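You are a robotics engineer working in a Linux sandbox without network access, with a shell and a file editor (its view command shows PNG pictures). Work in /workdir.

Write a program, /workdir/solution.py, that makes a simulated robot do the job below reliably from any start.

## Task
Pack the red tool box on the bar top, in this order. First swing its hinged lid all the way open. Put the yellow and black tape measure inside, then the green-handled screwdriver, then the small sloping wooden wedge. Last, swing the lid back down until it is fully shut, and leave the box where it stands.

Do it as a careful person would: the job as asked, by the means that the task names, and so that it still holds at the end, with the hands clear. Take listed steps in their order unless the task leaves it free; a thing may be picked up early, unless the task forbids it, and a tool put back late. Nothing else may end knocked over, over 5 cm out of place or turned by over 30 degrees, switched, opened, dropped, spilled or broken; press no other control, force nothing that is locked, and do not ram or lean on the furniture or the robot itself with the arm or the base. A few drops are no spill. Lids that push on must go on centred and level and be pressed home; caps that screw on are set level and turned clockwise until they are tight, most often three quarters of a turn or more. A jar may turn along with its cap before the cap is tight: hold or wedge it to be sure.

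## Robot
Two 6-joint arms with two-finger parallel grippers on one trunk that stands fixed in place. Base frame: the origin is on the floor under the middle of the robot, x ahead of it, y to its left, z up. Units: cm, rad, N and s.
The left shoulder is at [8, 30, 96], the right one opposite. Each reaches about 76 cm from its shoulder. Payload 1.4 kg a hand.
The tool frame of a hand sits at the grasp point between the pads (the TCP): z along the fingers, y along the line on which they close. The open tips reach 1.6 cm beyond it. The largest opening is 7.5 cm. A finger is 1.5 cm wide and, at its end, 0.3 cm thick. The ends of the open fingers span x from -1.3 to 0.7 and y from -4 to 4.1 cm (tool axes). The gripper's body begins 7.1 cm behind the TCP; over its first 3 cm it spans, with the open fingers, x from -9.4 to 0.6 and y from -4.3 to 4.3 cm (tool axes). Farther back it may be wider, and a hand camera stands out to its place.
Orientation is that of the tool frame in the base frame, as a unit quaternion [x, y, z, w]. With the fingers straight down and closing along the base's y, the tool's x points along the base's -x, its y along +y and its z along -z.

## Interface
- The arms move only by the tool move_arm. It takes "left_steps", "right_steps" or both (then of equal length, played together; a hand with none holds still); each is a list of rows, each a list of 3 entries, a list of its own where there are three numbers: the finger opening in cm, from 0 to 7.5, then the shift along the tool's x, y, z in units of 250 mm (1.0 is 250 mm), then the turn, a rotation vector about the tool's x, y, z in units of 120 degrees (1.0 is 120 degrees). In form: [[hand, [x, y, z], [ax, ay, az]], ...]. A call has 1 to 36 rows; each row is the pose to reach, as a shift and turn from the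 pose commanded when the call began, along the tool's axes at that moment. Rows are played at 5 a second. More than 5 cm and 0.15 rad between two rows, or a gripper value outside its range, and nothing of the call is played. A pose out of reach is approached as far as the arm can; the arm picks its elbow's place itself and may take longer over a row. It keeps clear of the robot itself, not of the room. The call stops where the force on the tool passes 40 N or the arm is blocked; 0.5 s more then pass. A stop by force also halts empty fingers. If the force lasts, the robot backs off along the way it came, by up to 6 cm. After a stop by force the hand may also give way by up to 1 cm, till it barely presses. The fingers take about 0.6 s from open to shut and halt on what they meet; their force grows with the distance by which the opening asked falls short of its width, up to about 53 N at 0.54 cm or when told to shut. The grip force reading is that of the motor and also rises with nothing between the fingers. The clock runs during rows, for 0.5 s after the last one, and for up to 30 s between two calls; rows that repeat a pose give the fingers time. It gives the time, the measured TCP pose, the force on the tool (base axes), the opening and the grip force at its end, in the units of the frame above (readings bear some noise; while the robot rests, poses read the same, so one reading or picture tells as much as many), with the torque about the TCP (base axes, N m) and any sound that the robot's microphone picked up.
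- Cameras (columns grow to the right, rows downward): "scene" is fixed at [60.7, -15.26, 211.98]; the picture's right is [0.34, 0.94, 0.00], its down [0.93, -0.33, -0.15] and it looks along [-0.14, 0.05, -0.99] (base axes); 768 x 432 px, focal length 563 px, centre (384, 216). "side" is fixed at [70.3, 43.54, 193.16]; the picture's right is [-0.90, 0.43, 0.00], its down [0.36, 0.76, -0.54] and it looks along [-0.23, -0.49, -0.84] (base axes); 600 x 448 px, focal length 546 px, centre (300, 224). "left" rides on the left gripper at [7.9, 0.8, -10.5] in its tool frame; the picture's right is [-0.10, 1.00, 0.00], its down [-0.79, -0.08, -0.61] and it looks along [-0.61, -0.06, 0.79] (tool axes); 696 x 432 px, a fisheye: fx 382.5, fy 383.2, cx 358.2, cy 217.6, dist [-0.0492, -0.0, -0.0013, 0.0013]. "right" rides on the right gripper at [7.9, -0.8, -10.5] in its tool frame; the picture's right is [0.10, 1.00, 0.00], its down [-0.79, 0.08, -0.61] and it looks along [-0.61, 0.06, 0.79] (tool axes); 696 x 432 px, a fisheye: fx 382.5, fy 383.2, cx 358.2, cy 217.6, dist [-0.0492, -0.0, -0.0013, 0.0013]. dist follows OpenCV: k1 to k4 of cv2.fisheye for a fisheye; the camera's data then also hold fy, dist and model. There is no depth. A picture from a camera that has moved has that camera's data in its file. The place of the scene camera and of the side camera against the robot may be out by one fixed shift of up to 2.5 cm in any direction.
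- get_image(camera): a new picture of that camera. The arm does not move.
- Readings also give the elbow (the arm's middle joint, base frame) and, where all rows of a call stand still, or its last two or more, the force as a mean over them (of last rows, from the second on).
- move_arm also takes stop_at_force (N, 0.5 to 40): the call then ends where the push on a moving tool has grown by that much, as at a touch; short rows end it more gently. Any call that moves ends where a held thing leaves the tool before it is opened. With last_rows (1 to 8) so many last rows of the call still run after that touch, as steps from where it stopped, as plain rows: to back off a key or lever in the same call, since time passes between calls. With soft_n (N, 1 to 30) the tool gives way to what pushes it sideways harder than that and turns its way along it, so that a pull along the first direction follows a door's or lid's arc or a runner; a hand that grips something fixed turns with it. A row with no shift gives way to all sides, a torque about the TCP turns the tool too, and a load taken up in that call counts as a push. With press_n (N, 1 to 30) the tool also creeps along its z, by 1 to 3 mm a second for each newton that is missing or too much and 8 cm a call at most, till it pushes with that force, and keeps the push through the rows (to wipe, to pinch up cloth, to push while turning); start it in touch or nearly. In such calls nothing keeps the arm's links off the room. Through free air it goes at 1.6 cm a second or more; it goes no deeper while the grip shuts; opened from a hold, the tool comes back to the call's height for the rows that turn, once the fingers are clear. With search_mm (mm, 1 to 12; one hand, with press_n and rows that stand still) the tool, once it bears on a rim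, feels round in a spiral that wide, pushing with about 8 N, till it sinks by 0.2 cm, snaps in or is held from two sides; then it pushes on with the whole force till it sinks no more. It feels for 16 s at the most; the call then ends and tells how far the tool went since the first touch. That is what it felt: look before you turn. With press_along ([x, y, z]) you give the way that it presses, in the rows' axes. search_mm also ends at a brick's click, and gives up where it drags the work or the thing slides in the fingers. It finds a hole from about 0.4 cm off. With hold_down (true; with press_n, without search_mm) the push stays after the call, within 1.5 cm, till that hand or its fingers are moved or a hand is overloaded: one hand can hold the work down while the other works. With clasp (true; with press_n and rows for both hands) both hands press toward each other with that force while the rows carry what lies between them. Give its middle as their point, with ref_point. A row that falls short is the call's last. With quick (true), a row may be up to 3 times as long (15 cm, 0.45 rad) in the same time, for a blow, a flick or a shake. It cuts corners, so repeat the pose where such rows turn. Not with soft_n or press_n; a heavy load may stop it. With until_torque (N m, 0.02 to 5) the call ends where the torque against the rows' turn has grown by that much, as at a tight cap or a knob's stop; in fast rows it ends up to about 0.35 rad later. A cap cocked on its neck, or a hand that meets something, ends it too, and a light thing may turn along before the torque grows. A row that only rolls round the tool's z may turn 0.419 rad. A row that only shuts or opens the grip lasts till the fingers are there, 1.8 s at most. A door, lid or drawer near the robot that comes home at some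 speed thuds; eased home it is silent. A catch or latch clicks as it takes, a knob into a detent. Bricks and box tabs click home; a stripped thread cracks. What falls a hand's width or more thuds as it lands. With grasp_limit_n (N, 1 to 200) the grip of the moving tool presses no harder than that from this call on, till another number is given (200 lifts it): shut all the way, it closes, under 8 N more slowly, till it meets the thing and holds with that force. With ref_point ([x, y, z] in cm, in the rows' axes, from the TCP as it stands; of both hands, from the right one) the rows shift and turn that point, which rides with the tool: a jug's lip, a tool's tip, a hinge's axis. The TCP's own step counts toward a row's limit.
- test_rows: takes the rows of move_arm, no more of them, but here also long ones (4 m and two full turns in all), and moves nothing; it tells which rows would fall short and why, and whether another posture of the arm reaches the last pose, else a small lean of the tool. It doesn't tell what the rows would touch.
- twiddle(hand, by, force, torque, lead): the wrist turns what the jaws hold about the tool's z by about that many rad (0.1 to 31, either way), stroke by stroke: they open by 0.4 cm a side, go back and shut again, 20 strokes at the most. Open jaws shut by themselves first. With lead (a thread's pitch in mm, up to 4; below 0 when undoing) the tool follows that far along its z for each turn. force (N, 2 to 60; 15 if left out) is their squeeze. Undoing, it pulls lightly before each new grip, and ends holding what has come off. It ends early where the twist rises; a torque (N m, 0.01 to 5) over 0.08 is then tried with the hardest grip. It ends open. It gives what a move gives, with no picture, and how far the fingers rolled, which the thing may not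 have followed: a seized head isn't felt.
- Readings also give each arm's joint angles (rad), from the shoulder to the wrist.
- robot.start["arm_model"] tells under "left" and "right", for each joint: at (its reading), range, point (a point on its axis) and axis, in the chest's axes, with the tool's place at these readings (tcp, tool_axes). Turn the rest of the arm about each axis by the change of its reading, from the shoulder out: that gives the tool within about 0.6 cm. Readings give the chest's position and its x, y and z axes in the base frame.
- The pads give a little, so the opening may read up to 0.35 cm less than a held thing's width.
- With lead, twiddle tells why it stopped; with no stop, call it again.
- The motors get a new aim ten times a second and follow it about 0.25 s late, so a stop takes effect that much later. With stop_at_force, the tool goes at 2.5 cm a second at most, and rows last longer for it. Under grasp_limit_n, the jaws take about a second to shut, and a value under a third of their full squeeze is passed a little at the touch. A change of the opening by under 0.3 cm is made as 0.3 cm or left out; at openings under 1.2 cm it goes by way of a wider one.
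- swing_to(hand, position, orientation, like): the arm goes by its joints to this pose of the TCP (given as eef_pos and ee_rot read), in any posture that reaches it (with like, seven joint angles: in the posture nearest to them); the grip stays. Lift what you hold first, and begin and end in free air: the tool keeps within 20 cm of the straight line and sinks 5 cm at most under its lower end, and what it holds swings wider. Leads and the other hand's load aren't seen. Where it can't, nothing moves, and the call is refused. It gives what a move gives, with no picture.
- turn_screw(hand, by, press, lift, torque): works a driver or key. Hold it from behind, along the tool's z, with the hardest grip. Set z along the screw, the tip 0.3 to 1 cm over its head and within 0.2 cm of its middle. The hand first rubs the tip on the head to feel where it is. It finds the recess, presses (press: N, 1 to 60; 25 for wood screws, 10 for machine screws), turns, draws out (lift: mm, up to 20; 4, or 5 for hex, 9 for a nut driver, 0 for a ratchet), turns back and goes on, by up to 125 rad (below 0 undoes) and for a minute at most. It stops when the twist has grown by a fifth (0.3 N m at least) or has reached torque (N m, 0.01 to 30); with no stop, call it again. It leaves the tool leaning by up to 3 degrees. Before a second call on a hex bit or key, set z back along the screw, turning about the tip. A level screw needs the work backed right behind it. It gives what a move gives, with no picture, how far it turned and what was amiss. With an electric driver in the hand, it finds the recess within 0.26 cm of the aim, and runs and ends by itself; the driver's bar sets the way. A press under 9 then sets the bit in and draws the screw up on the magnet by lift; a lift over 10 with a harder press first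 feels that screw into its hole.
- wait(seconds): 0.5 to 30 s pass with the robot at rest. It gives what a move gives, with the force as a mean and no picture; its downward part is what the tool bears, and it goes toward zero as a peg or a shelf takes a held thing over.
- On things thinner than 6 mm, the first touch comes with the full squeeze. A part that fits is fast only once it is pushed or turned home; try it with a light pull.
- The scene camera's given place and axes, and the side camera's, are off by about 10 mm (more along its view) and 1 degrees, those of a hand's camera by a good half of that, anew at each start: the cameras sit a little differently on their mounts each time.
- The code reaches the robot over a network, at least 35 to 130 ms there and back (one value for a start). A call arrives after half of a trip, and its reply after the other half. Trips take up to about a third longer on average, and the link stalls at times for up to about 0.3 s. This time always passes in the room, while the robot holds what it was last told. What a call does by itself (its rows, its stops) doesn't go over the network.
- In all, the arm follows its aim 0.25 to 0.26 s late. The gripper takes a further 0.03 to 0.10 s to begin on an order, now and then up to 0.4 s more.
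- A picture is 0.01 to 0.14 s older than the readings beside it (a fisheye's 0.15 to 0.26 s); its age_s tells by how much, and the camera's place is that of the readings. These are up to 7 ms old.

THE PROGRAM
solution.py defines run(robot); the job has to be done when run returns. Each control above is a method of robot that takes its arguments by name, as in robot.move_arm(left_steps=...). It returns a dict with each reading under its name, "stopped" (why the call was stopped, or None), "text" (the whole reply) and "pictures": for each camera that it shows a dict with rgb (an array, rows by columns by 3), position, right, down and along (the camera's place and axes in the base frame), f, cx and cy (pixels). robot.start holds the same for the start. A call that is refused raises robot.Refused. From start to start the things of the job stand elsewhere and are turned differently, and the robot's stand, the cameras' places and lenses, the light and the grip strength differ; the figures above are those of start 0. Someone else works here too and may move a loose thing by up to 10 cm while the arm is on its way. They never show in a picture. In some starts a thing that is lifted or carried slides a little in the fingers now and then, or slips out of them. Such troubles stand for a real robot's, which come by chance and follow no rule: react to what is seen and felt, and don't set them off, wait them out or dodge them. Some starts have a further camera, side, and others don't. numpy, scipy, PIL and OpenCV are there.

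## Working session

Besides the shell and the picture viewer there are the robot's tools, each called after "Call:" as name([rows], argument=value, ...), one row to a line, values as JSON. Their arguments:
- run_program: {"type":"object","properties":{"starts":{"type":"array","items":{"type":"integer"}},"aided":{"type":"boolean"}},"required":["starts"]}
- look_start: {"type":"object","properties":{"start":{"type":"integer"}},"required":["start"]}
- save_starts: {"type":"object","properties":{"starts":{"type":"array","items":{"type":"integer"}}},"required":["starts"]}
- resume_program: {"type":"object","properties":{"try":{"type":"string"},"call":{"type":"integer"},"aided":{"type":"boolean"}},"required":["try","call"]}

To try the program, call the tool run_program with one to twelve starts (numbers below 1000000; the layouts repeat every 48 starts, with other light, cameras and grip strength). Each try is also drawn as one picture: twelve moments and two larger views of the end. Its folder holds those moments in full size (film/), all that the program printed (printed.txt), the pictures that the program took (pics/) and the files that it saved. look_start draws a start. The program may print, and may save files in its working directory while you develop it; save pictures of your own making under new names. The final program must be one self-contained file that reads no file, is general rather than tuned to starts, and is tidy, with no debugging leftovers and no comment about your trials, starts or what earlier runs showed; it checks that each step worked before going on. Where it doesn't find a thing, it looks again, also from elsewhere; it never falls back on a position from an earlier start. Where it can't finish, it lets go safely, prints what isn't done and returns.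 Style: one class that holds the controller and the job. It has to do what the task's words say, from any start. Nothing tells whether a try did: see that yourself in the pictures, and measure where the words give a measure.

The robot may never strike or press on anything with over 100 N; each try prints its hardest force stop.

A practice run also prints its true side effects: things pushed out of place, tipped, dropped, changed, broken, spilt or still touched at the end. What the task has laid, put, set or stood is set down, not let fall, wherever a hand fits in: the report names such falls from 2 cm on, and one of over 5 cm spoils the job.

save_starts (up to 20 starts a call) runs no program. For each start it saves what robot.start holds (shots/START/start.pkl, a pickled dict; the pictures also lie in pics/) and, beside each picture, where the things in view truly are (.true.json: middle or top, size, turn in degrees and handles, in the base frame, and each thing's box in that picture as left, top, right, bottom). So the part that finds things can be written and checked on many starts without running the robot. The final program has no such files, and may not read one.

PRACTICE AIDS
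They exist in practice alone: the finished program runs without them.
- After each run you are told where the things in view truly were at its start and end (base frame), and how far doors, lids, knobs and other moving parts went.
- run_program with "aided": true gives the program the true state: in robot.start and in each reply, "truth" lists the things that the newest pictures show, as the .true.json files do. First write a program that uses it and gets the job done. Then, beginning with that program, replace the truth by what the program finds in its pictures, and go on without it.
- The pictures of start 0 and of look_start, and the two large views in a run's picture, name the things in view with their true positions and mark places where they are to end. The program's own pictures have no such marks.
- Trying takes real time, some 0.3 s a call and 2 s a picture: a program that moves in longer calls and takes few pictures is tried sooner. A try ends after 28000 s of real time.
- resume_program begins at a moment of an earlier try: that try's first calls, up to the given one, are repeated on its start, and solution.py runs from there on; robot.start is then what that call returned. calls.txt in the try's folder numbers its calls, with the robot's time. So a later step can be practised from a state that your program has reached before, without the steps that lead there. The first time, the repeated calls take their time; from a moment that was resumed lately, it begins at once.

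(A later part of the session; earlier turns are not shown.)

```bash
cd /workdir && cat src/d_see.py src/e_survey.py
```

```text
    # ------------------------------------------------------------ seeing

    def look(self, arm):
        return self.view(self.robot.get_image(camera=arm.name)["pictures"][arm.name], arm)

    def view(self, picture, arm=None, camera=None, q=None):
        """A picture with its colours, its camera's pose and the pixels that show nothing of the room."""
        view = Record(picture=picture, arm=arm, masks=colours(picture), hidden=np.ones(picture["rgb"].shape[:2], bool),
                      camera=camera_pose(picture) if camera is None else camera, box_parts=None)
        view.hidden[4:-4, 4:-4] = False
        if arm:
            view.q = arm.q if q is None else q
            view.camera, view.hidden = self.tool(arm, view.q) @ arm.mount, swell(self.blind(arm), 7)
            if arm.width > WIDE - 0.05 and not arm.held:
                grey = cv2.GaussianBlur(picture["rgb"].astype("f4").mean(2), (0, 0), 0.8)
                arm.brightest = np.maximum(arm.brightest, grey)
        return view

    def fixed_views(self):
        for name, camera in self.fixed.items():
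            yield self.view(self.robot.get_image(camera=name)["pictures"][name], camera=camera)

    @staticmethod
    def spot(view, mask, height):
        """Where the ray through the middle of a mask comes down to a height."""
        ray = view.camera[:3, :3] @ rays(view.picture, np.argwhere(mask).mean(0)[::-1])
        return view.camera[:3, 3] + ray * (height - view.camera[2, 3]) / min(ray[2], -1e-3)

    @staticmethod
    def box_parts(view):
        """The borders of lid and body that a view shows."""
        if view.box_parts is None:
            lid = filled(np.any([np.zeros_like(view.hidden)] + blobs(view.masks.lid, 400), 0))
            dark = opened(view.masks.dark, 5)
            dark = np.any([lid] + [blob for blob in blobs(dark | lid, 400) if (blob & lid).any()], 0)
            view.lid = lid & ~view.hidden
            view.box_parts = [([LID], outline(view.picture, lid, view.hidden)),
                              ([BODY], outline(view.picture, dark, view.hidden | swell(lid, 4), 400))]
        return view.box_parts

    def match_box(self, view, box, lid, loose, tilt=0.007):
        """Fits box and lid to a view, from a guess that may be off by about loose cm and tilt rad."""
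        def place(values):
            body = inv(view.camera) @ box @ twist(values[..., :6])
            return [body @ swung(lid + values[..., 6]), body]

        parts = self.box_parts(view)
        spread = np.array([loose, loose, 60 * tilt, tilt, tilt, 0.03 * loose, 0.01 if lid == 0 else 5])
        values = fit(place, spread, parts, 15 + 5 * loose, 16)[0]
        poses = place(values)
        drawn = paint(view.picture, LID, poses[0]) & ~view.hidden
        cover = (drawn & view.lid).sum() / (drawn.sum() + (view.lid & ~drawn & swell(drawn, 30)).sum() + 1)
        sound = len(parts[0][1].rays) > 40 and (abs(values) < 4 * spread).all() and -2.5 < lid + values[6] < FULLY_OPEN + 4
        return Record(box=box @ twist(values[:6]), lid=lid + values[6], cover=cover, score=sound * agreement(parts[:1], poses, 2.5),
                      support=sound * cover ** 4 * agreement(parts, poses, 2.5) * sum(len(border.rays) for _, border in parts))

    def find_box(self, views):
        """Searches views for the shut box, whose lip is on the side toward the robot; tells whether they agree."""
        guesses = []
        for view in views:
            for blob in blobs(view.masks.lid, 1500)[:1]:
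                start = level(shift(self.spot(view, blob, TOP + 15)))
                found = [self.match_box(view, start @ turn(2, yaw), 0, 8, 0.03) for yaw in np.arange(0.2, np.pi, 0.4)]
                guesses += [level(match.box) for match in sorted(found, key=lambda match: -match.support)[:2]]
        most = 0
        for box in guesses:
            found = [self.match_box(view, box, 0, 2.5, 0.035) for view in views]
            good = [match.box for match in found if match.score > 0.5]
            if len(good) > 1 and sum(match.support for match in found) > most:
                most, self.box = sum(match.support for match in found), level(np.mean(good, 0))
        if most and self.box[0, 1] > 0:
            self.box = self.box @ turn(2, np.pi)
        return most > 0

    def follow_box(self, view, lids=(), looses=(0.7,)):
        """Corrects the box's pose and the lid's angle by a view; tells whether it showed them.

        The lid may also be about at one of the angles given, and the box off by about so many cm."""
        best = max((self.match_box(view, level(self.box), lid, loose) for lid in (self.lid, *lids) for loose in looses),
                   key=lambda match: match.support * match.score * (1.3 if abs(match.lid - self.lid) < 8 else 1))
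        found = best.score > 0.35 and best.cover > 0.8
        if found:
            self.box, self.lid = best.box, best.lid
        return found

    def bearing(self, view):
        """A camera's pose in the frame of the shut box, with the root of its firmness; None if it isn't clear."""
        start, parts, found = inv(view.camera) @ self.box, self.box_parts(view), []
        for first, coarse in [(np.zeros(6), 12)] + [(np.r_[0, 0, 0, way, 0], 30) for way in grid((-0.05, 0.05), (-0.05, 0.05))]:
            values, firmness = fit(lambda values: [twist(values) @ start] * 2, [2, 2, 2, 0.06, 0.06, 0.06], parts, coarse, 20, first)
            pose = twist(values) @ start
            found.append((agreement(parts, [pose] * 2, 1.5), pose, firmness))
        _, pose, firmness = max(found, key=lambda entry: entry[0])
        if agreement(parts[:1], [pose]) < 0.5 or len(parts[0][1].rays) < 50:
            return None
        spread = inv(firmness + np.diag([0.01] * 3 + [10] * 3)) + np.diag([0.07] * 3 + [0.003] * 3) ** 2
        return Record(q=view.q, camera=inv(pose), root=np.linalg.cholesky(inv(spread)).T)

    def calibrate(self):
        """Fits the box's pose and each arm's joint offsets, base shift and camera mount to the views of the box.

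        The open fingers stay dark in all of a hand's pictures; their tips show how its camera sits."""
        corners = np.array([[0.55, -WIDE / 2, TIP], [0.55, WIDE / 2, TIP]])
        tips = [fingertips(arm.brightest, project(arm.lens, carry(inv(arm.stated_mount), corners))) for arm in self.arms]
        spread = np.r_[0.02, 0.02, 0.02, 0.04, 0.04, 0.08, 0.8, 0.8, 1.0, [0.5] * 3, [0.013] * 3]
        box = self.box = level(self.box)
        bearings = [list(filter(None, [self.bearing(self.view(view.picture, arm, q=view.q)) for view in arm.views]))
                    for arm in self.arms]

        def errors(values):
            self.box = shift(*values[:2], 0) @ box @ turn(2, values[2])
            found = [values[:3] / [20, 20, 1]]
            for arm, own, pixels, views in zip(self.arms, values[3:].reshape(2, -1), tips, bearings):
                arm.offsets, arm.base, arm.mount = own[:6], own[6:9], arm.stated_mount @ twist(own[9:])
                found += [own / spread, np.nan_to_num(pixels - project(arm.lens, carry(inv(arm.mount), corners))).ravel() / 0.4]
                if views:
                    cameras = self.tool(arm, np.array([seen.q for seen in views])) @ arm.mount
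                    misses = untwist(inv(cameras) @ self.box @ [seen.camera for seen in views])
                    found += [seen.root @ miss for seen, miss in zip(views, misses)]
            return np.concatenate(found)

        errors(least_squares(errors, np.zeros(33), loss="soft_l1", f_scale=2, x_scale=np.r_[1, 1, 0.03, spread, spread]).x)
        return [len(views) for views in bearings]

    def evidence(self, view, thing, blob, far):
        """What a view shows of a thing about a blob of its colour so far away: rays with their colours, and borders."""
        around = swell(blob, int(5 * view.picture["f"] / far)) & ~view.hidden
        pixels = self.random.permutation(np.argwhere(around))[:6000]
        border = outline(view.picture, blob, view.hidden)
        found = Record(rays=rays(view.picture, pixels[:, ::-1]), bright=blob[tuple(pixels.T)], parts=[(thing.bright, border)])
        found.box = np.max([nearness(CUBE, inv(view.camera) @ pose @ np.diag([*half, 1]), found.rays)
                            for name, pose, half in self.blocks(self.left) if name in ("box", "lid")], 0)
        lines = cv2.morphologyEx(view.picture["rgb"][..., 0], cv2.MORPH_BLACKHAT, np.ones((15, 15))) > 35
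        found.lines = np.where(view.hidden | swell(blob, 3), 0, swell(lines, 2) - 0.5)
        if thing.dark:
            around &= ~swell(paint(view.picture, BODY, inv(view.camera) @ self.box), 8)
            whole = ~swell(~swell(view.masks.dark & ~view.hidden | blob, 2), 2)
            whole = np.any([blob] + [part for part in blobs(whole & swell(around, 4), 80) if (part & blob).any()], 0)
            found.plain, found.whole = around[tuple(pixels.T)], whole[tuple(pixels.T)]
            found.parts += [(thing.dark[1:], Record(rays=border.rays, normals=-border.normals, focal=border.focal)),
                            (thing.dark[:1] + thing.bright[1:], outline(view.picture, whole, swell(~around, 2)))]
        return found

    @staticmethod
    def overlap(thing, poses, found, count=None):
        """How well a thing at a stack of poses in the camera's frame covers its colours on so many rays (0 to 1)."""
        bright, dark = [np.max([nearness(body, poses, found.rays[:count]) for body in bodies], 0) if bodies else 0
                        for bodies in (thing.bright, thing.dark)]
        pairs = [(bright > np.maximum(dark, found.box[:count]), found.bright[:count], 2)]
        if thing.dark:
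            pairs.append((bright + dark > 0, found.whole[:count], found.plain[:count]))
        both, either = [sum((join(drawn, seen) * weight).sum(-1) for drawn, seen, weight in pairs)
                        for join in (np.logical_and, np.logical_or)]
        return both / (either + 1)

    def match_thing(self, view, thing, found, pivot, body, samples, spread):
        """Lays a thing on the evidence by moving the pivot in which it has a pose; gives its pose and a score."""
        matches = []
        pivot = inv(view.camera) @ pivot
        for rough in climb(self.random, lambda values: -self.overlap(thing, pivot @ twist(values) @ body, found, 800),
                           samples, spread * (spread > 0.15), 10, brood=8)[0]:
            frame = pivot @ twist(rough)
            pose = frame @ twist(fit(lambda values: [frame @ twist(values) @ body] * 3, spread, found.parts, 7, 9)[0]) @ body
            shown = paint(view.picture, thing.bright[0], pose, 100)
            shown = (shown[100:-100, 100:-100] & ~view.hidden).sum() / (shown.sum() + 1)
            score = 0.7 * self.overlap(thing, pose, found) + 0.3 * agreement(found.parts[-1:], [pose], 1.5)
            if thing.spike is not None:
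                score += 0.2 * sample(found.lines, project(view.picture, carry(pose, thing.spike))).mean()
            matches.append((view.camera @ pose, score - 0.4 * short(shown, 0.9)))
        return max(matches, key=lambda match: match[1])

    def match_near(self, view, thing, mask, pose):
        """Fits a thing at rest to that part of a view where it is expected; gives its pose and a score."""
        far = norm((pose - view.camera)[:3, 3])
        near = swell(paint(view.picture, solid(thing.corners), inv(view.camera) @ pose), int(2 * view.picture["f"] / far))
        if (mask & near).sum() < 60:
            return pose, 0
        view, pivot = Record(**{**vars(view), "hidden": view.hidden | ~near}), shift(pose[:3, 3])
        body = min((level(pose @ inv(rest)) @ rest for rest in thing.rests), key=lambda upright: norm((upright - pose)[2, :3]))
        body[:3, 3] = 0
        return self.match_thing(view, thing, self.evidence(view, thing, mask & near, far), pivot, body,
                                np.outer([0, -0.2, 0.2], np.eye(6)[5]), np.array([1, 1, 0.4, 0.012, 0.012, 0.16]))

    def match_anywhere(self, view, thing, mask, rest):
        """Fits a thing that lies in a given way to each likely patch of its colour; gives poses and scores."""
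        middle = thing.bright[0].corners.mean(0)
        for blob in blobs(swell(mask, 5 if thing.dark else 1), 80):
            spot = self.spot(view, blob & mask, TOP + carry(rest, middle)[2] - lowest(rest, thing))
            far = norm(spot - view.camera[:3, 3])
            if (0.1 < (blob & mask).sum() * (far / view.picture["f"]) ** 2 / thing.area < 1.7
                    and self.edge() - 5 < spot[0] < 100 and abs(spot[1]) < 90):
                pose, score = self.match_thing(view, thing, self.evidence(view, thing, blob & mask, far), shift(spot),
                                               rest @ shift(-middle), np.outer(np.arange(8) * np.pi / 4, np.eye(6)[5]),
                                               np.array([1.5, 1.5, 0.5, 0.012, 0.012, 0.35]))
                known, leeway = (self.box, 45) if thing.pose is None else (thing.pose, 12)
                yield pose, (score - 0.004 * short(leeway, norm((pose - known)[:2, 3])) - 0.05 * (rest is not thing.rests[0])
                             - 0.1 * short(1.2, abs(lowest(pose, thing) - TOP)))

    def sight(self, view, thing):
        """Corrects the pose of a thing at rest by a view; tells whether it showed.  What is expected passes sooner."""
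        mask = getattr(view.masks, thing.colour) & ~view.hidden
        mask = mask if thing.dark else filled(opened(mask, 3))
        matches = [(thing.pose, 0, 0)]
        for quarter in range(0 if thing.pose is None else 4 if thing.dark else 1):
            guess = thing.pose @ turn(2, quarter * np.pi / 2)
            pose, score = self.match_near(view, thing, mask, guess)
            if apart(thing, guess, pose) > 1:
                pose, score = self.match_near(view, thing, mask, pose)
            matches.append((pose, score - 0.05 * (quarter > 0), np.interp(apart(thing, guess, pose), (1.5, 4), (0.22, 0))))
            if not 0.3 < score < thing.pass_mark:
                break
        for rest, margin in zip(thing.rests, (0.15, 0.03, 0.03, 0.03, 0.03)):
            if max(score + trust for _, score, trust in matches) < thing.pass_mark + margin:
                matches += [(pose, score, 0) for pose, score in self.match_anywhere(view, thing, mask, rest)]
        passed = [(pose, score + trust / 3) for pose, score, trust in matches if score + trust > thing.pass_mark]
        if passed:
            thing.pose, self.score = max(passed, key=lambda match: match[1])
        return bool(passed)

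    def shows_inside(self, view, thing):
        """Whether a thing's colour shows through the mouth of the box."""
        mask = getattr(view.masks, thing.colour) & ~view.hidden & paint(view.picture, MOUTH, inv(view.camera) @ self.box)
        for blob in blobs(opened(mask, 3), 40)[:1]:
            spot = self.spot(view, blob, TOP + 3)
            return blob.sum() * (norm(spot - view.camera[:3, 3]) / view.picture["f"]) ** 2 > 0.15 * thing.area
        return False

    def inside(self, pose):
        return bool((abs(carry(inv(self.box), pose[:3, 3])) < [19.5, 10, RIM - 2]).all())

    # ------------------------------------------------------------ getting to know the place

    def survey(self):
        """Finds the box and the things, and learns how the arms and cameras truly stand."""
        for arm in self.arms:
            self.restart(arm)
            self.slide(arm, shift(0, 0, max(0, TOP + 10 - self.tool(arm)[2, 3])) @ self.tool(arm), 3)
        for heading, tilt in ((35, 42), (15, 42), (35, 54)):
            for arm in self.arms:
                self.travel(arm, self.joints(arm, shift(28, -31 * arm.side, 111) @ aim(heading * arm.side, tilt)))
                arm.views.append(self.look(arm))
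            fixed = list(self.fixed_views())
            if self.find_box(self.left.views + self.right.views + fixed):
                break
        else:
            raise RuntimeError("the box wasn't found")
        self.calibrate()
        for arm in self.arms:
            self.park(arm)
            arm.views.append(self.look(arm))
            for thing in self.things:
                self.sight(arm.views[-1], thing)
        for count in (2, 3, 2, 2):
            for arm in self.arms:
                self.circle_box(arm, count)
            if min(self.calibrate()) > 5:
                break
        if min(self.calibrate()) < 4:
            raise RuntimeError("the box wasn't seen clearly")
        for name, view in zip(self.fixed, fixed):
            match = self.match_box(view, self.box, 0, 2.5, 0.02)
            self.fixed[name] = self.box @ inv(match.box) @ view.camera if match.score > 0.6 else None

    def circle_box(self, arm, count):
        """Takes pictures of the box from postures that differ from the earlier ones."""
        points = carry(self.box, grid((-20, -7, 7, 20), (-10, 10), (0, 17)))
        q, _, seen = self.viewpoints(arm, points, 45, 5.5, 15)
        tried = [view.q for view in arm.views]
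        for _ in range(count if len(q) else 0):
            novelty = norm((q[:, None] - tried) * [2, 1, 1, 1, 1, 0.6], axis=-1).min(1)
            tried.append(q[(seen.mean(1) + 0.35 * np.minimum(novelty, 1.5)).argmax()])
            if self.travel(arm, tried[-1], 5):
                arm.views.append(self.look(arm))
        self.park(arm)

    def inspect(self, arm, points, reach, steep):
        """A view of points from about that far, if it can be with no part of the box in between; or None."""
        q, cameras, seen = self.viewpoints(arm, points, reach, 4, steep)
        if not len(q):
            return None
        sightlines = np.linspace(cameras[:, :3, 3], points[-1], 20)[:-2]
        gaps = np.min([distance(sightlines, pose, half) for name, pose, half in self.blocks(arm) if name in ("box", "lid")], (0, 1))
        merit = seen.mean(1) - 0.05 * norm(q - arm.goal, axis=1) - (gaps < 1)
        return self.look(arm) if self.travel(arm, q[merit.argmax()]) else None

    def check_box(self):
        """Measures the box's pose and the lid's angle afresh; what surprises is looked at once more."""
        for arm in self.arms * 3:
            box, lid = self.box, self.lid
            points = carry(box, np.vstack([grid((-20, 0, 20), (-10, 10), (0, RIM)),
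                                           carry(swung(lid), grid((-20, 20, 0), (-10, 12), (15,)))]))
            view = self.inspect(arm, points, self.random.uniform(42, 55), 10)
            found = view and self.follow_box(view, (1, 35, 70, FULLY_OPEN), (0.7, 5))
            self.park(arm)
            if found and abs(self.lid - lid) < 6 and norm((self.box - box)[:3, 3]) < 2.5:
                return
        raise RuntimeError("the box wasn't seen")

    def search(self, thing):
        """Views in which to look for a thing, from the nearest at hand to a sweep over the top."""
        known = self.box[:3, 3] if thing.pose is None else thing.pose[:3, 3]
        arms = sorted(self.arms, key=lambda arm: arm.side * known[1])
        yield self.look(arms[0])
        for arm in arms:
            self.park(arm)
            yield self.look(arm)
        yield from self.fixed_views()
        spots = [known, *carry(self.box, [(-10, 0, 0), (10, 0, 0)]),
                 *grid((self.edge() + 10, self.edge() + 28), known[1] + np.array([-15, 15, -40, 40]), (TOP,))]
        for spot in spots:
            for arm in sorted(self.arms, key=lambda arm: arm.side * spot[1]):
                view = self.inspect(arm, [*spot[:2], TOP + 2] + grid((-7, 7, 0), (-7, 7, 0), (0,)), 30, 30)
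                if view:
                    yield view
                    self.park(arm)
        yield from self.fixed_views()

    def locate(self, thing):
        """Finds a thing, and notes whether it is in the box."""
        over_box = thing.pose is not None and (abs(carry(inv(self.box), thing.pose[:3, 3])[:2]) < [28, 18]).all() and thing.carried
        for view in self.search(thing):
            if self.sight(view, thing):
                thing.packed = self.inside(thing.pose)
                return
            if over_box and self.shows_inside(view, thing):
                thing.packed = True
                return
        if not thing.packed:
            raise RuntimeError(f"the {thing.name} wasn't found")
```

```bash
cd /workdir && cat src/f_lid.py src/g_plan.py
```

```text
    # ------------------------------------------------------------ the lid
    # The left hand lifts it ajar by its lip; from there on the right hand has its end between the fingers.

    def hook(self, facing, angle, out, below=0.0):
        """The left tool's pose when its lower fingertip is so far out from the box's front, under the lip."""
        lip = (swung(angle) @ [0, 10.45, 12.6, 1])[..., :3]
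        tip = shift(0.2, -np.sign(facing[2, 1]) * WIDE / 2, TIP)
        return self.box @ shift(lip) @ shift(0, out, -below) @ facing @ inv(tip)

    def cage(self, seat, angle, depth):
        """The right tool's pose when the lid's near end lies so deep between its fingers."""
        return self.box @ swung(angle) @ seat @ shift(0, 0, depth)

    def choose(self, arm, options, poses, checked):
        """The option whose poses the arm reaches with most to spare; the first few must be clear of things."""
        def merit(option):
            q = self.joints(arm, poses(option[0]))
            slack = self.slack(arm, q).min()
            clear = self.room(arm, q[:checked], touch=("lid", "box"))[0].min() if slack > -0.04 else 0
            return min(slack, 0.2) + 0.1 * min(clear, 2.5) - option[1] if clear > 0.5 else -np.inf

        best = max(options, key=merit)
        if merit(best) == -np.inf:
            raise RuntimeError("the lid is out of reach")
        return best[0]

    def choose_facing(self):
        options = [(aim(slant - 90, tilt, roll), 0.003 * abs(slant) + 0.004 * (88 - tilt))
                   for slant, tilt, roll in grid(range(-40, 41, 5), (88, 80), (90, -90))]
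        return self.choose(self.left, options, lambda facing: np.array(
            [self.hook(facing, angle, out, 1) for angle, out in ((0, 5), (0, 0), (AJAR, 5), (AJAR + 4, -1))]), 3)

    def choose_seat(self):
        options = [(shift(-20.3, HINGE[1] + radius, 15.35) @ aim(slant, 90, -90), 0.002 * abs(slant) + 0.01 * abs(radius - 16))
                   for radius, slant in grid((13, 14.5, 16, 17.5), range(-45, 46, 5))]
        steps = [(AJAR, -5), (AJAR, 2), (FULLY_OPEN, -5)] + [(angle, 2) for angle in range(AJAR - 4, FULLY_OPEN + 9, 8)]
        return self.choose(self.right, options, lambda seat: np.array([self.cage(seat, *step) for step in steps]), 1)

    def swing(self, arm, poses, angles, radius, pace):
        """Moves through poses while bearing the lid at these angles, so far from its hinge."""
        q = self.joints(arm, poses)
        lifts = LID_MOMENT * np.sin(radians(LID_BALANCE - angles)) / radius
        forces = lifts[:, None] * (self.box @ swung(angles))[:, :3, 2]
        self.lid = angles[-1]
        return self.slack(arm, q).min() > -0.05 and self.play(arm, q, pace, forces, rest=2)

    def swing_hook(self, facing, first, last):
        """Bears the lid from one angle to another; the higher it is, the closer the fingertip keeps to its front."""
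        angles = np.linspace(first, last, 12)
        outs = np.interp(angles, sorted((first, last)), (0.2, -0.3)) - self.deeper
        return self.swing(self.left, self.hook(facing, angles, outs), angles, 21.5, 1.0)

    def swing_cage(self, seat, first, last):
        angles = np.linspace(first, last, 2 + int(abs(last - first) / 3))
        return self.swing(self.right, self.cage(seat, angles, 2), angles, seat[1, 3] - HINGE[1], 1.4)

    def aloft(self, arm):
        """How far a hand is over its goal: it rises without a load that it expects, and stays up on what it meets."""
        return self.tool(arm)[2, 3] - self.tool(arm, arm.goal)[2, 3]

    def lift_lip(self, facing, angle):
        """Puts the left fingertip under the lip and raises the lid to an angle; it goes deeper if it feels no weight."""
        arm = self.left
        if not self.travel(arm, self.joints(arm, self.hook(facing, self.lid, 5, 1.2))):
            return False
        self.follow_box(self.look(arm))
        start = max(self.lid, 0)
        for _ in range(4):
            for out, within in ((2, 0.15), (0.8, 0.15), (0.2 - self.deeper, 0.5)):
                if not self.slide(arm, self.hook(facing, start, out, 1.2), 1.0):
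                    return False
                self.settle(arm, within)
            if not self.swing_hook(facing, start, angle):
                return False
            if self.aloft(arm) < 1.1:
                return True
            self.lid, self.deeper = start, min(self.deeper + 0.35, 1.1)
            self.slide(arm, self.hook(facing, angle, 4), 1.0, np.zeros(3))
        return False

    def lower_lip(self, facing):
        """Eases the lid home.  If the fingertip is caught on the rim, it lifts again, tips down and steps outward."""
        arm = self.left
        self.swing_hook(facing, max(self.lid, 5), 4)
        bearing = arm.force
        for out, dip in ((0.6, 0), (1.0, 8), (1.5, 16), (2.1, 20)):
            tipped, out = turn(0, radians(dip)) @ facing, out - self.deeper
            for step in (out - 0.4, out):
                self.slide(arm, self.hook(tipped, 3.5, step), 0.6, bearing)
            self.slide(arm, self.hook(tipped, 0, out, 1.5), 0.4, np.zeros(3))
            if self.aloft(arm) < 0.9:
                break
        self.lid = 0.0

    def leave_lip(self):
        start = self.tool(self.left, self.left.goal)
        for out in (1, 6):
            self.slide(self.left, shift(out * self.box[:3, 1] - [0, 0, 0.7]) @ start, 1.2, np.zeros(3))
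        self.park(self.left)

    def enter_cage(self, seat):
        """Slides the right fingers round the lid's end, where the hand's camera shows it."""
        arm = self.right
        for _ in range(2):
            if not (self.follow_box(self.look(arm), [1]) and self.lid > 9
                    and self.slide(arm, self.cage(seat, self.lid, -4))):
                return False
            self.settle(arm, 0.25)
        if not self.slide(arm, self.cage(seat, self.lid, 2), 1.2):
            return False
        self.grip(arm, 6.5, gently=True)
        return True

    def leave_cage(self, seat):
        arm = self.right
        arm.force = np.zeros(3)
        self.grip(arm, WIDE, gently=True)
        self.follow_box(self.look(arm))
        for depth in (2, -5):
            self.slide(arm, self.cage(seat, self.lid, depth), 1.2)
        self.park(arm)

    def open_lid(self):
        for _ in range(4):
            shut, seat = self.lid < 9, self.choose_seat()
            ready = self.travel(self.right, self.joints(self.right, self.cage(seat, max(self.lid, AJAR), -5)))
            facing = self.choose_facing() if shut else None
            if ready and shut:
                ready = self.lift_lip(facing, AJAR)
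            caged = ready and self.enter_cage(seat) and self.swing_cage(seat, self.lid, min(self.lid + 5, FULLY_OPEN))
            if shut:
                if not caged and self.lid > 2:
                    self.lower_lip(facing)
                self.leave_lip()
            if caged:
                self.swing_cage(seat, self.lid, FULLY_OPEN + 1)
                self.lid = FULLY_OPEN
                self.leave_cage(seat)
            self.park(self.right)
            self.check_box()
            if self.lid > FULLY_OPEN - 3:
                return
        raise RuntimeError("the lid didn't open")

    def shut_lid(self):
        for _ in range(4):
            self.check_box()
            if self.lid < 2:
                return
            seat = self.choose_seat()
            if (self.travel(self.right, self.joints(self.right, self.cage(seat, self.lid, -5))) and self.enter_cage(seat)
                    and self.swing_cage(seat, self.lid, AJAR)):
                facing = self.choose_facing()
                hooked = self.lift_lip(facing, AJAR + 3)
                if not hooked:
                    self.leave_lip()
                    self.swing_cage(seat, self.lid, 3)
                left_sees = self.box
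                self.leave_cage(seat)
                if hooked:
                    self.box = left_sees
                    self.lower_lip(facing)
                    self.leave_lip()
            self.park(self.right)
        raise RuntimeError("the lid didn't shut")

    # ------------------------------------------------------------ planning the way of a thing
    # A grasp is a row of pitch (degrees), flip (0 or 1), place along the thing and two skews (each -1 to 1).

    def some_grasps(self, count):
        grasps = self.random.uniform([-55, 0, -1, -1, -1], [55, 2, 1, 1, 1], (count, 5))
        grasps[:, 1] //= 1
        return grasps

    @staticmethod
    def grasping(thing, grasps):
        """For grasps of a thing as it lies: the tool's poses, how far it backs off to be over the thing, how awkward
        they are, and the thing's pose in the hand once the fingers have set it straight."""
        point, leeway, axis, width, play = min(thing.grips, key=lambda grip: grip[3] + 20 * abs(thing.pose[2, :3] @ grip[2]))
        across, opening = thing.pose[:3, :3] @ axis, min(width + 2.3, WIDE)
        pitch, flip, along, yaw, roll = np.clip(grasps, [-55, 0, -1, -1, -1], [55, 1, 1, 1, 1]).T
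        points = point + np.outer(leeway * along, [1, 0, 0])
        straight = shift(carry(thing.pose, points)) @ turn(2, np.arctan2(-across[0], across[1]))
        facing = aim(0, pitch, 180 * flip)
        tools = straight @ turn(2, radians(play * yaw)) @ turn(0, radians(play * roll / 2)) @ facing
        ends = carry(tools, grid((-0.4, 0.7), (-opening / 2, opening / 2), (TIP,)))[..., 2].min(1)
        lifts = short(ends, lowest(thing.pose, thing) + 0.25)
        raised = shift(0, 0, lifts / tools[:, 2, 2])
        return Record(tools=tools @ raised, holds=inv(straight @ facing @ raised) @ thing.pose, width=width, opening=opening,
                      parting=min(width + 1.3, WIDE),
                      over=(carry(thing.pose, thing.corners)[:, 2].max() + 0.6 - ends - lifts) / -tools[:, 2, 2],
                      costs=(pitch / 70) ** 2 + play * (0.05 * abs(yaw) + 0.06 * abs(roll)) + 0.3 * along ** 2)

    def strain(self, arm, tools, approaches, load=None, **conditions):
        """How tight it is for an arm at tool poses and on the approach to them."""
        q = np.array([self.joints(arm, poses) for poses in (tools, approaches)])
        slack = self.slack(arm, q).min(0)
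        clear, heights, able = np.zeros(len(tools)), np.zeros(len(tools)), slack > -0.15
        if able.any():
            rooms = [self.room(arm, angles[able], load=load and (load[0], load[1][able]), **conditions) for angles in q]
            clear[able], heights[able] = np.min(rooms, 0)
        return self.tightness(slack, np.maximum(clear, -3), heights) + 40 * ~able

    def taking(self, arm, thing, grasps, moves=np.eye(4)):
        """The costs of grasps where a thing lies, or after moves of it over the top."""
        hold = self.grasping(thing, grasps)
        tools, gaps = moves @ hold.tools, []
        parts = [balls for _, balls in arm_balls(hold.opening)]
        for balls, blocks in ((np.vstack(parts[3:6]), thing.blocks), (np.vstack(parts[3:]), thing.spare)):
            points = carry(inv(thing.pose) @ hold.tools, balls[:, :3])
            gaps += [(distance(points, shift(middle), half) - balls[:, 3]).min(1) for middle, half in blocks]
        return (hold.costs + self.tightness(1, np.min(gaps, 0) + 0.5, 1)
                + self.strain(arm, tools, tools @ shift(0, 0, -hold.over - 2), opening=hold.opening, ignore=("arm", thing.name)))

    def landings(self, arm, thing, holds, opening, tries, spot=None, extra=None, loyalty=0.0):
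        """Ways to set a thing down in the box, or at a spot on the top, so many for each of some holds, the best first.

        extra gives further costs for the thing's poses; loyalty keeps the ways apart, each near where it began."""
        frame, floor = (level(self.box), self.box[2, 3] + FLOOR) if spot is None else (spot, TOP)
        lying = inv(level(thing.pose)) @ thing.pose
        ends = grid((-0.4, 0.7), (-opening / 2, opening / 2), (TIP,))

        def place(values):
            x, y, yaw, tilt_x, tilt_y, lift, number = values.T[:7]
            poses = frame @ shift(x, y, 0) @ turn(2, yaw) @ turn(0, tilt_x) @ turn(1, tilt_y) @ lying
            tools = poses @ inv(holds)[number.astype(int)]
            raised = shift(0, 0, floor + short(-lift, 0) - np.minimum(lowest(poses, thing), carry(tools, ends)[..., 2].min(1)))
            return raised @ poses, raised @ tools

        def rate(values):
            poses, tools = place(values)
            drops = short(lying[2, 3] - lowest(lying, thing) + floor, poses[:, 2, 3])
            costs = (drops + 2 * short(1.2, drops) + 10 * short(3, drops) + norm(values[:, 3:5] * thing.tippy, axis=1)
                     + 8 * (opening == WIDE) * abs(tools[:, 2, 1]))
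            if spot is None:
                costs += 10 * short([18, 8.4], abs(carry(inv(self.box) @ poses, thing.balls[:, :3])[..., :2]).max(1)).sum(1)
            else:
                costs += norm(values[:, :3] * [1, 1, 10], axis=1)
            return costs + self.strain(arm, tools, shift(0, 0, 3) @ tools, (thing, holds[values[:, 6].astype(int)]),
                                       opening=opening, ignore=("arm", thing.name))

        def full_rate(values):
            return (rate(values) + loyalty * norm(values[:, :2] - values[:, 7:], axis=1)
                    + (extra(place(values)[0]) if extra else 0))

        span = np.array([16, 7, np.pi, 0.4, 0.4, 1, 0]) if spot is None else np.array([1, 1, 0.1, 0.3, 0.3, 0.5, 0])
        samples = self.random.uniform(-span, span, (len(holds), 250 * tries, 7))
        samples[..., 6] = np.arange(len(holds))[:, None]
        best = np.argsort(rate(samples.reshape(-1, 7)).reshape(len(holds), -1))[:, :tries, None]
        samples = np.take_along_axis(samples, best, 1).reshape(-1, 7)
        values = climb(self.random, full_rate, np.c_[samples, samples[:, :2]],
                       np.r_[np.minimum(span, [2, 1.5, 0.3, 0.15, 0.15, 0.6, 0]), 0, 0], 20, brood=10)[0]
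        poses, tools = place(values)
        return Record(poses=poses, tools=tools, numbers=values[:, 6].astype(int), costs=rate(values))

    def stowing(self, arm, thing):
        """A function that gives, for grasps, the cost of setting a thing down in the box with them."""
        hold, table = self.grasping(thing, PLAIN_GRASPS), np.full(len(PLAIN_GRASPS), 99.0)
        landings = self.landings(arm, thing, hold.holds, hold.parting, 5)
        np.minimum.at(table, landings.numbers, landings.costs)
        return lambda grasps: np.where(grasps[:, 1], *[np.interp(grasps[:, 0], PLAIN_GRASPS[::2, 0], table[flip::2]) for flip in (1, 0)])

    def foresight(self, thing):
        """A function that gives, for poses of a thing in the box, what it then costs to set down the later things."""
        pools = []
        for later in self.things[[other.name for other in self.things].index(thing.name) + 1:]:
            later, balls, costs = Record(**{**vars(later), "pose": shift(0, 0, TOP)}), [], []
            hold = self.grasping(later, PLAIN_GRASPS[abs(PLAIN_GRASPS[:, 0]) > 10])
            hand = np.vstack([part for _, part in arm_balls(hold.parting)[4:]])
            for arm in self.arms:
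                found = self.landings(arm, later, hold.holds, hold.parting, 6, loyalty=0.5)
                balls.append(np.concatenate([carry(found.tools, hand[:, :3]), carry(found.poses, later.balls[:, :3])], 1))
                costs.append(found.costs)
            best = np.argsort(np.concatenate(costs))[:50]
            pools.append((np.concatenate(balls)[best], np.r_[hand[:, 3], later.balls[:, 3]], np.concatenate(costs)[best]))

        def rate(poses):
            total = 0
            for points, radii, costs in pools:
                gaps = np.min([distance(points.reshape(-1, 3), poses @ shift(middle), half) for middle, half in thing.blocks], 0)
                costs = costs + 3 * short((gaps.reshape(len(poses), len(costs), -1) - radii).min(2), 0.6)
                total -= np.log(np.exp(-1.5 * costs).sum(1) + 1e-30) / 1.5
            return total

        return rate

    def vacancy(self, thing):
        """A function that gives, for moves of a thing over the top, how much room it then has.

        Room counts from all that doesn't look like bare top; the edge and what is known may be somewhat nearer."""
        corner = np.array([self.edge() - 5, self.box[1, 3] - 55, TOP])
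        cells = corner + grid(range(45), range(125), (0,))
        others = [(pose, half) for name, pose, half in self.blocks(self.left) if name not in ("arm", "trunk", "lid", thing.name)]
        others.append((self.box, (20, 10, 9)))
        bare = np.min([distance(cells, *block) for block in others + [bound(thing.pose, thing.balls)]], 0) < 6
        bare |= cells[:, 0] < self.edge() + 2
        for view in self.left.views + self.right.views:
            taken = opened(np.any(list(vars(view.masks).values()), 0), 5) | view.hidden
            bare |= ~sample(taken, project(view.picture, carry(inv(self.tool(view.arm, view.q) @ view.arm.mount), cells)))
        bare = bare.reshape(45, 125)
        bare[-1], bare[:, [0, -1]] = False, False
        gaps = cv2.distanceTransform(bare.astype("u1"), cv2.DIST_L2, 5) - cv2.distanceTransform((~bare).astype("u1"), cv2.DIST_L2, 5)

        def rate(moves):
            points = carry(moves @ thing.pose, thing.balls[:, :3])
            rooms = [sample(gaps, (points - corner)[..., 1::-1])] + [2 + distance(points, *block) for block in others]
            return np.minimum((np.min(rooms, 0) - thing.balls[:, 3]).min(1), 1.5 * ((moves @ thing.pose)[:, 0, 3] - self.edge() - 2))

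        return rate

    def dragging(self, arm, thing, drags, roll):
        """For drags with the fingertips pressed on a thing: the tool's first poses, the opening, the costs and the moves.

        A drag is a row of the way along x and y, and of the fingers' heading and tilt (degrees).  Two tips keep the
        thing from turning but only hold while they are steep; a hand that is rolled aside drags with one."""
        opening, most = (0, 55) if roll else (0.6 * thing.grips[0][3], 40)
        x, y, heading, tilt = np.clip(drags, [-20, -20, -360, -most], [20, 20, 360, most]).T
        moves, middle = shift(x, y, 0), carry(thing.pose, thing.grips[0][0])
        faces = solid(carry(thing.pose, thing.corners)).faces
        faces = faces[faces[:, 2] > 0.1]
        top = middle - [0, 0, (faces @ [*middle, 1] / faces[:, 2]).max()]
        starts = shift(top - 0.4 * unit(moves[:, :3, 3])) @ aim(heading, tilt, roll) @ shift(-0.2, 0, -TIP)
        costs = sum(self.strain(arm, tools, shift(0, 0, 4) @ tools, opening=opening, ignore=("arm", thing.name))
                    for tools in (starts, moves @ starts))
        return Record(starts=starts, opening=opening, moves=moves,
                      costs=0.4 * costs + 0.08 * np.hypot(x, y) + (tilt / 45) ** 2 + 2 * bool(roll))

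    def plan(self, thing, failed):
        """The next move for a thing: into the box, or else to a spot from which that goes better.

        failed lists the kinds of move that have been tried in vain; each time makes them dearer."""
        stowing = {arm.name: self.stowing(arm, thing) for arm in self.arms}
        sway, here = np.array([10, 0, 0.4, 0.4, 0.4]), inv(level(thing.pose))

        def finish(arm, grasps, moves=np.eye(4)):
            return self.taking(arm, thing, grasps, moves) + stowing[arm.name](grasps)

        def best(rate, samples, spread, rounds):
            values, costs = climb(self.random, rate, samples, spread, rounds, 2 * rounds, 10)
            return values[:1], costs[0]

        def option(kind, cost, **details):
            return Record(kind=kind, cost=cost + 2 * failed.count(kind), **details)

        def direct(arm):
            grasp, cost = best(lambda grasps: finish(arm, grasps), self.some_grasps(500), sway, 10)
            return option(("direct", arm.name), cost, arm=arm, hold=self.grasping(thing, grasp), spot=None)

        def relay(arm, second, takes):
            def spots(values):
                return shift(values[:, 0], values[:, 1], TOP) @ turn(2, values[:, 2])

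            def rate(values):
                moves = spots(values) @ here
                return (0.5 * self.taking(arm, thing, values[:, 3:8]) + 0.5 * self.taking(arm, thing, values[:, 3:8] * [1, 1, 1, 0, 0], moves)
                        + finish(second, values[:, 8:], moves) + crowding(moves))

            places = self.random.uniform([self.edge() + 3, self.box[1, 3] - 45, 0], [self.edge() + 25, self.box[1, 3] + 50, 7], (30000, 3))
            places = places[vacancy(spots(places) @ here) > 2.4][:8000]
            values, cost = best(rate, np.c_[places, self.random.choice(takes, len(places)), self.some_grasps(len(places))],
                                np.r_[2, 2, 0.2, sway, sway], 20)
            return option(("relay", arm.name), cost + 2, arm=arm, hold=self.grasping(thing, values[:, 3:8]), spot=spots(values)[0])

        def drag(arm, roll):
            def rate(values):
                drags, grasps = self.dragging(arm, thing, values[:, :4], roll), values[:, 4:]
                later = np.min([self.taking(taker, thing, grasps, drags.moves) + np.minimum(stowing[taker.name](grasps), 6)
                                for taker in self.arms], 0)
                ways = [vacancy(shift(share * drags.moves[:, :3, 3])) for share in (0, 0.25, 0.5, 0.75)]
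                return drags.costs + later + crowding(drags.moves) + 10 * short(np.min(ways, 0), min(ways[0][0], 2.6))

            samples = self.random.uniform([-16, -14, -180, -55], [6, 14, 180, 55], (5000, 4))
            values, cost = best(rate, np.c_[samples, self.some_grasps(5000)], np.r_[2, 2, 12, 8, sway], 20)
            return option(("drag", arm.name, roll), cost + 2.5, arm=arm, hold=None,
                          drag=self.dragging(arm, thing, values[:, :4], roll))

        def crowding(moves):
            room = vacancy(moves)
            return 0.3 * short(room, 4.5) ** 2 + 30 * short(room, 2.6)

        moves = [direct(arm) for arm in self.arms]
        if min(move.cost for move in moves) > 4.5:
            vacancy, easiest = self.vacancy(thing), np.inf
            for arm in self.arms:
                takes, costs = climb(self.random, lambda grasps: self.taking(arm, thing, grasps), self.some_grasps(600), sway / 2, 4, 100, 4)
                easiest = min(easiest, costs[0])
                if costs[0] < 10:
                    moves += [relay(arm, second, takes[costs < costs[0] + 3]) for second in self.arms
                              if stowing[second.name](self.some_grasps(200)).min() < 10]
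            if min(move.cost for move in moves) > (7.5 if easiest > 2.5 or len(failed) > 2 else 25):
                nearer = self.left if thing.pose[1, 3] > 0 else self.right
                moves += [drag(nearer, roll) for roll in (0, 90, -90)]
        move = min(moves, key=lambda move: move.cost)
        if move.cost > 45:
            raise RuntimeError(f"the {thing.name} is out of reach")
        return move
```

```bash
cd /workdir && cat src/h_job.py; cat dg.py; cat tr.sh
```

```text
    # ------------------------------------------------------------ handling the things

    def confirm(self, arm, thing):
        """Looks at a thing again; tells whether it is still about where it was taken to be."""
        before = thing.pose
        return any(self.sight(self.look(arm), thing) for _ in range(2)) and apart(thing, before, thing.pose) < 3

    def drag(self, arm, thing, drag):
        """Draws a thing over the top with the fingertips pressed on it."""
        start, move = inv(thing.pose) @ drag.starts[0], drag.moves[0]
        self.grip(arm, drag.opening)
        if self.travel(arm, self.joints(arm, shift(0, 0, 4) @ thing.pose @ start)) and self.confirm(arm, thing):
            start = thing.pose @ start
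            self.slide(arm, shift(0, 0, 1.5) @ start)
            self.settle(arm, 0.3)
            if self.slide(arm, start, 0.7, [0, 0, -PRESS]):
                self.slide(arm, move @ start, 0.9, PRESS * (0.5 * unit(move[:3, 3]) - [0, 0, 1]))
                thing.pose = move @ thing.pose
            self.rise(arm, 5, np.zeros(3))
        self.grip(arm, WIDE)

    def pick(self, arm, thing, hold):
        """Takes a thing off the top, aiming by the hand's camera; tells whether the hand has it."""
        grasp, over = inv(thing.pose) @ hold.tools[0], hold.over[0]
        play = min((hold.opening - hold.width) / 5, 0.3)
        self.grip(arm, hold.opening)
        if not (self.travel(arm, self.joints(arm, thing.pose @ grasp @ shift(0, 0, -over - 2))) and self.confirm(arm, thing)):
            return False
        for _ in range(4):
            self.slide(arm, thing.pose @ grasp @ shift(0, 0, -over))
            self.settle(arm, [0.25, play, 0.25], 8)
            if not self.confirm(arm, thing):
                return False
            if abs((inv(self.tool(arm)) @ thing.pose @ grasp)[1, 3]) < 1.2 * play:
                break
        target = thing.pose @ grasp
        if all(self.slide(arm, pose, 0.9) and norm((self.tool(arm) - pose)[:3, 3]) < 0.9
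               for pose in (target @ shift(0, 0, -max(over - 2.5, 0)), target)):
            self.settle(arm, [0.4, 1, 0.2], 2)
            self.grip(arm, 0)
            if abs(arm.width - hold.width) < 0.9:
                arm.held, thing.in_hand, thing.carried = thing, hold.holds[0], True
                if self.rise(arm, 5, [0, 0, thing.weight]) and self.holds(arm):
                    return True
        self.release(arm, hold.opening)
        self.slide(arm, target @ shift(0, 0, -over - 2))
        return False

    @staticmethod
    def holds(arm):
        """Whether the shut fingers still have something between them."""
        return arm.width > 1

    def release(self, arm, opening):
        arm.force = np.zeros(3)
        if arm.held:
            arm.held.pose, arm.held = self.tool(arm) @ arm.held.in_hand, None
        self.grip(arm, opening, gently=True)

    def put(self, arm, opening, spot, extra=None):
        """Sets what the hand holds down in the box, or at a spot on the top; tells whether it has left the hand."""
        thing = arm.held
        for _ in range(4):
            tools = self.landings(arm, thing, thing.in_hand[None], opening, 24, spot, extra).tools
            shafts = (self.shaft(arm, tool, 6 if spot is not None else RIM + 2.5, opening) for tool in tools[:6])
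            path = next((shaft for shaft in shafts
                         if shaft is not None and self.travel(arm, shaft[-1], 3) or not self.holds(arm)), None)
            if self.holds(arm) and path is not None and self.lower(arm, path):
                self.let_go(arm, path, opening)
                thing.packed = spot is None
                return True
            if not self.holds(arm):
                self.release(arm, WIDE)
                return True
        return False

    def lower(self, arm, path):
        """Goes down a shaft until what the hand holds rests; comes back up if something is in the way."""
        self.settle(arm, 0.4, 2)
        if self.play(arm, path[:1:-1], 1.3, rest=2) and self.holds(arm):
            self.settle(arm, 0.3, 3)
            self.slide(arm, shift(0, 0, -0.2) @ self.tool(arm, path[0]), 0.7, np.zeros(3))
            return True
        self.play(arm, path[np.argmin(norm(path - arm.q, axis=1)):], 1.3, rest=2)
        return False

    def let_go(self, arm, path, opening):
        """Opens the hand at the foot of a shaft and comes up.

        What barely fits between the fingers may jam and come along, so they feel for it once they should be over it."""
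        thing, width = arm.held, arm.width
        self.release(arm, opening)
        top = carry(thing.pose, thing.corners)[:, 2].max() - TOP
        over = min((self.room(arm, path)[1] < top + 0.3).sum(), len(path) - 1)
        for roll in (0.1, -0.1, 0.15) if opening == WIDE else ():
            self.play(arm, path[1:over + 1], 1.3, rest=2)
            self.grip(arm, width - 1.5)
            if arm.width < width - 0.8:
                self.play(arm, path[over:], 1.3, rest=2)
                return
            self.play(arm, path[over::-1], 1.0)
            self.grip(arm, WIDE)
            for angle in (roll, -roll / 3, 0):
                self.slide(arm, self.tool(arm, path[0]) @ turn(2, angle))
        self.play(arm, path, 1.3, rest=2)

    def pack(self, thing):
        tried, before = [], None
        for _ in range(18):
            self.locate(thing)
            if thing.packed:
                return
            if before is None or apart(thing, before, thing.pose) > 3:
                tried, before = [], thing.pose
            move = self.plan(thing, tried)
            tried.append(move.kind)
            self.park(self.left if move.arm is self.right else self.right)
            if move.hold is None:
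                self.drag(move.arm, thing, move.drag)
                continue
            origin, foresight = level(thing.pose), self.foresight(thing) if move.spot is None else None
            if self.pick(move.arm, thing, move.hold) and not (self.put(move.arm, move.hold.parting, move.spot, foresight)
                                                              or self.put(move.arm, move.hold.parting, origin)):
                raise RuntimeError(f"no place was found for the {thing.name}")
        raise RuntimeError(f"the {thing.name} couldn't be brought into the box")

    # ------------------------------------------------------------ the job

    def clear(self):
        """Opens both hands, low over the top if they hold something, and draws them back."""
        for arm in self.arms:
            if arm.held:
                while lowest(self.tool(arm) @ arm.held.in_hand, arm.held) > TOP + 1 and self.room(arm, arm.q[None])[0] > 1:
                    if not self.slide(arm, shift(0, 0, -1) @ self.tool(arm, arm.goal)):
                        break
                self.release(arm, WIDE)
                self.slide(arm, shift(0, 0, 6) @ self.tool(arm, arm.goal))
            self.park(arm)

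    def run(self):
        steps = [("open the lid", lambda: (self.survey(), self.open_lid()))]
        steps += [(f"put in the {thing.name}", lambda thing=thing: self.pack(thing)) for thing in self.things]
        steps.append(("shut the lid", self.shut_lid))
        try:
            while steps:
                steps[0][1]()
                self.clear()
                steps.pop(0)
            print("Done: the box is packed and shut.")
        except (RuntimeError, self.robot.Refused) as trouble:
            self.clear()
            print(f"Not done, as {trouble}:", ", ".join(name for name, _ in steps))


def run(robot):
    Packer(robot).run()
#!/usr/bin/env python
import sys,re,glob
for tag in sys.argv[1:]:
  for f in sorted(glob.glob('/workdir/runs/%s*/trace.txt'%tag)):
    out=[];pic=None
    for l in open(f):
        l=re.sub(r' +',' ',l);m=re.search(r'picture (\d+)',l)
        if m: pic=m.group(1)
        if '> pack(' in l: out.append('\n  '+l.split('pack(')[1][:4]+':')
        elif '> shut_lid' in l: out.append('\n  shut:')
        elif '< plan' in l: out.append(re.sub(r'<.*>','',l.split('move(')[1].split(')')[0]).replace(' cost ','').replace('left ','L').replace('right ','R'))
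        elif '= holds' in l:
            m=re.search(r'-> (\w+) w ([\d.]+).*?(?:true-est (\[.*?\]) tilt (\S+) est (\S+))?\s*(\(\d+s cpu\))?$',l)
            v=[round(float(x),1) for x in m.group(3)[1:-1].split()] if m.group(3) else ''
            out.append('H%s(%s%s %s/%s)'%(pic,'' if m.group(1)=='True' else 'LOST ',' '.join(map(str,v)),m.group(4),m.group(5)))
        elif '= sight(' in l and out: out.append(('+' if 'True' in l else '-')+pic)
        elif '= shows_inside' in l and 'True' in l: out.append('in')
        elif '!!' in l and 'None [\'stops so' in l: pass
        elif '!!' in l: out.append('!!'+l.split('!!')[1].strip().replace('move_arm ','').replace('None ','')[:70])
        elif '-> False' in l and not re.search('settle|shows_inside|sight',l): out.append('F:'+re.search(r'[=<] (\w+)',l).group(1))
        elif '> open_lid' in l: out.append('open:')
        elif re.search('< (check_box)|= swing_hook',l):
            a=re.search(r' aloft (\S+)',l);l=re.sub(r' aloft \S+','',l)
            if a: out.append('a'+a.group(1))
            m=re.search(r'lid ([-\d.]+) \| true \[([-\d.]+), ([-\d.]+).*lid ([-\d.]+)',l)
            if m: out.append('%s[%s/%s @%s,%s]'%('B' if 'check' in l else 'h',m.group(1),m.group(4),m.group(2),m.group(3)))
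        elif 'Error' in l or 'REFUSED' in l: out.append(l.strip())
    print(f.split('/')[-2],' '.join(out))
#!/bin/bash
# tr.sh run_start [from-pattern] [lines]
f=$(ls -d /workdir/runs/$1/trace.txt 2>/dev/null || ls -d /workdir/runs/$1*/trace.txt | tail -1)
grep -v '^\[[ 0-9.]*\] *\. ' $f | sed -n "/${2:-survey}/,\$p" | sed -E 's/ +/ /g; s/np.float64//g; s/\[ /[/g; s/ \]/]/g; s/(travel\([a-z]+), \[[^]]*\]/\1/' | cut -c1-${W:-190} | head -${3:-150}
```

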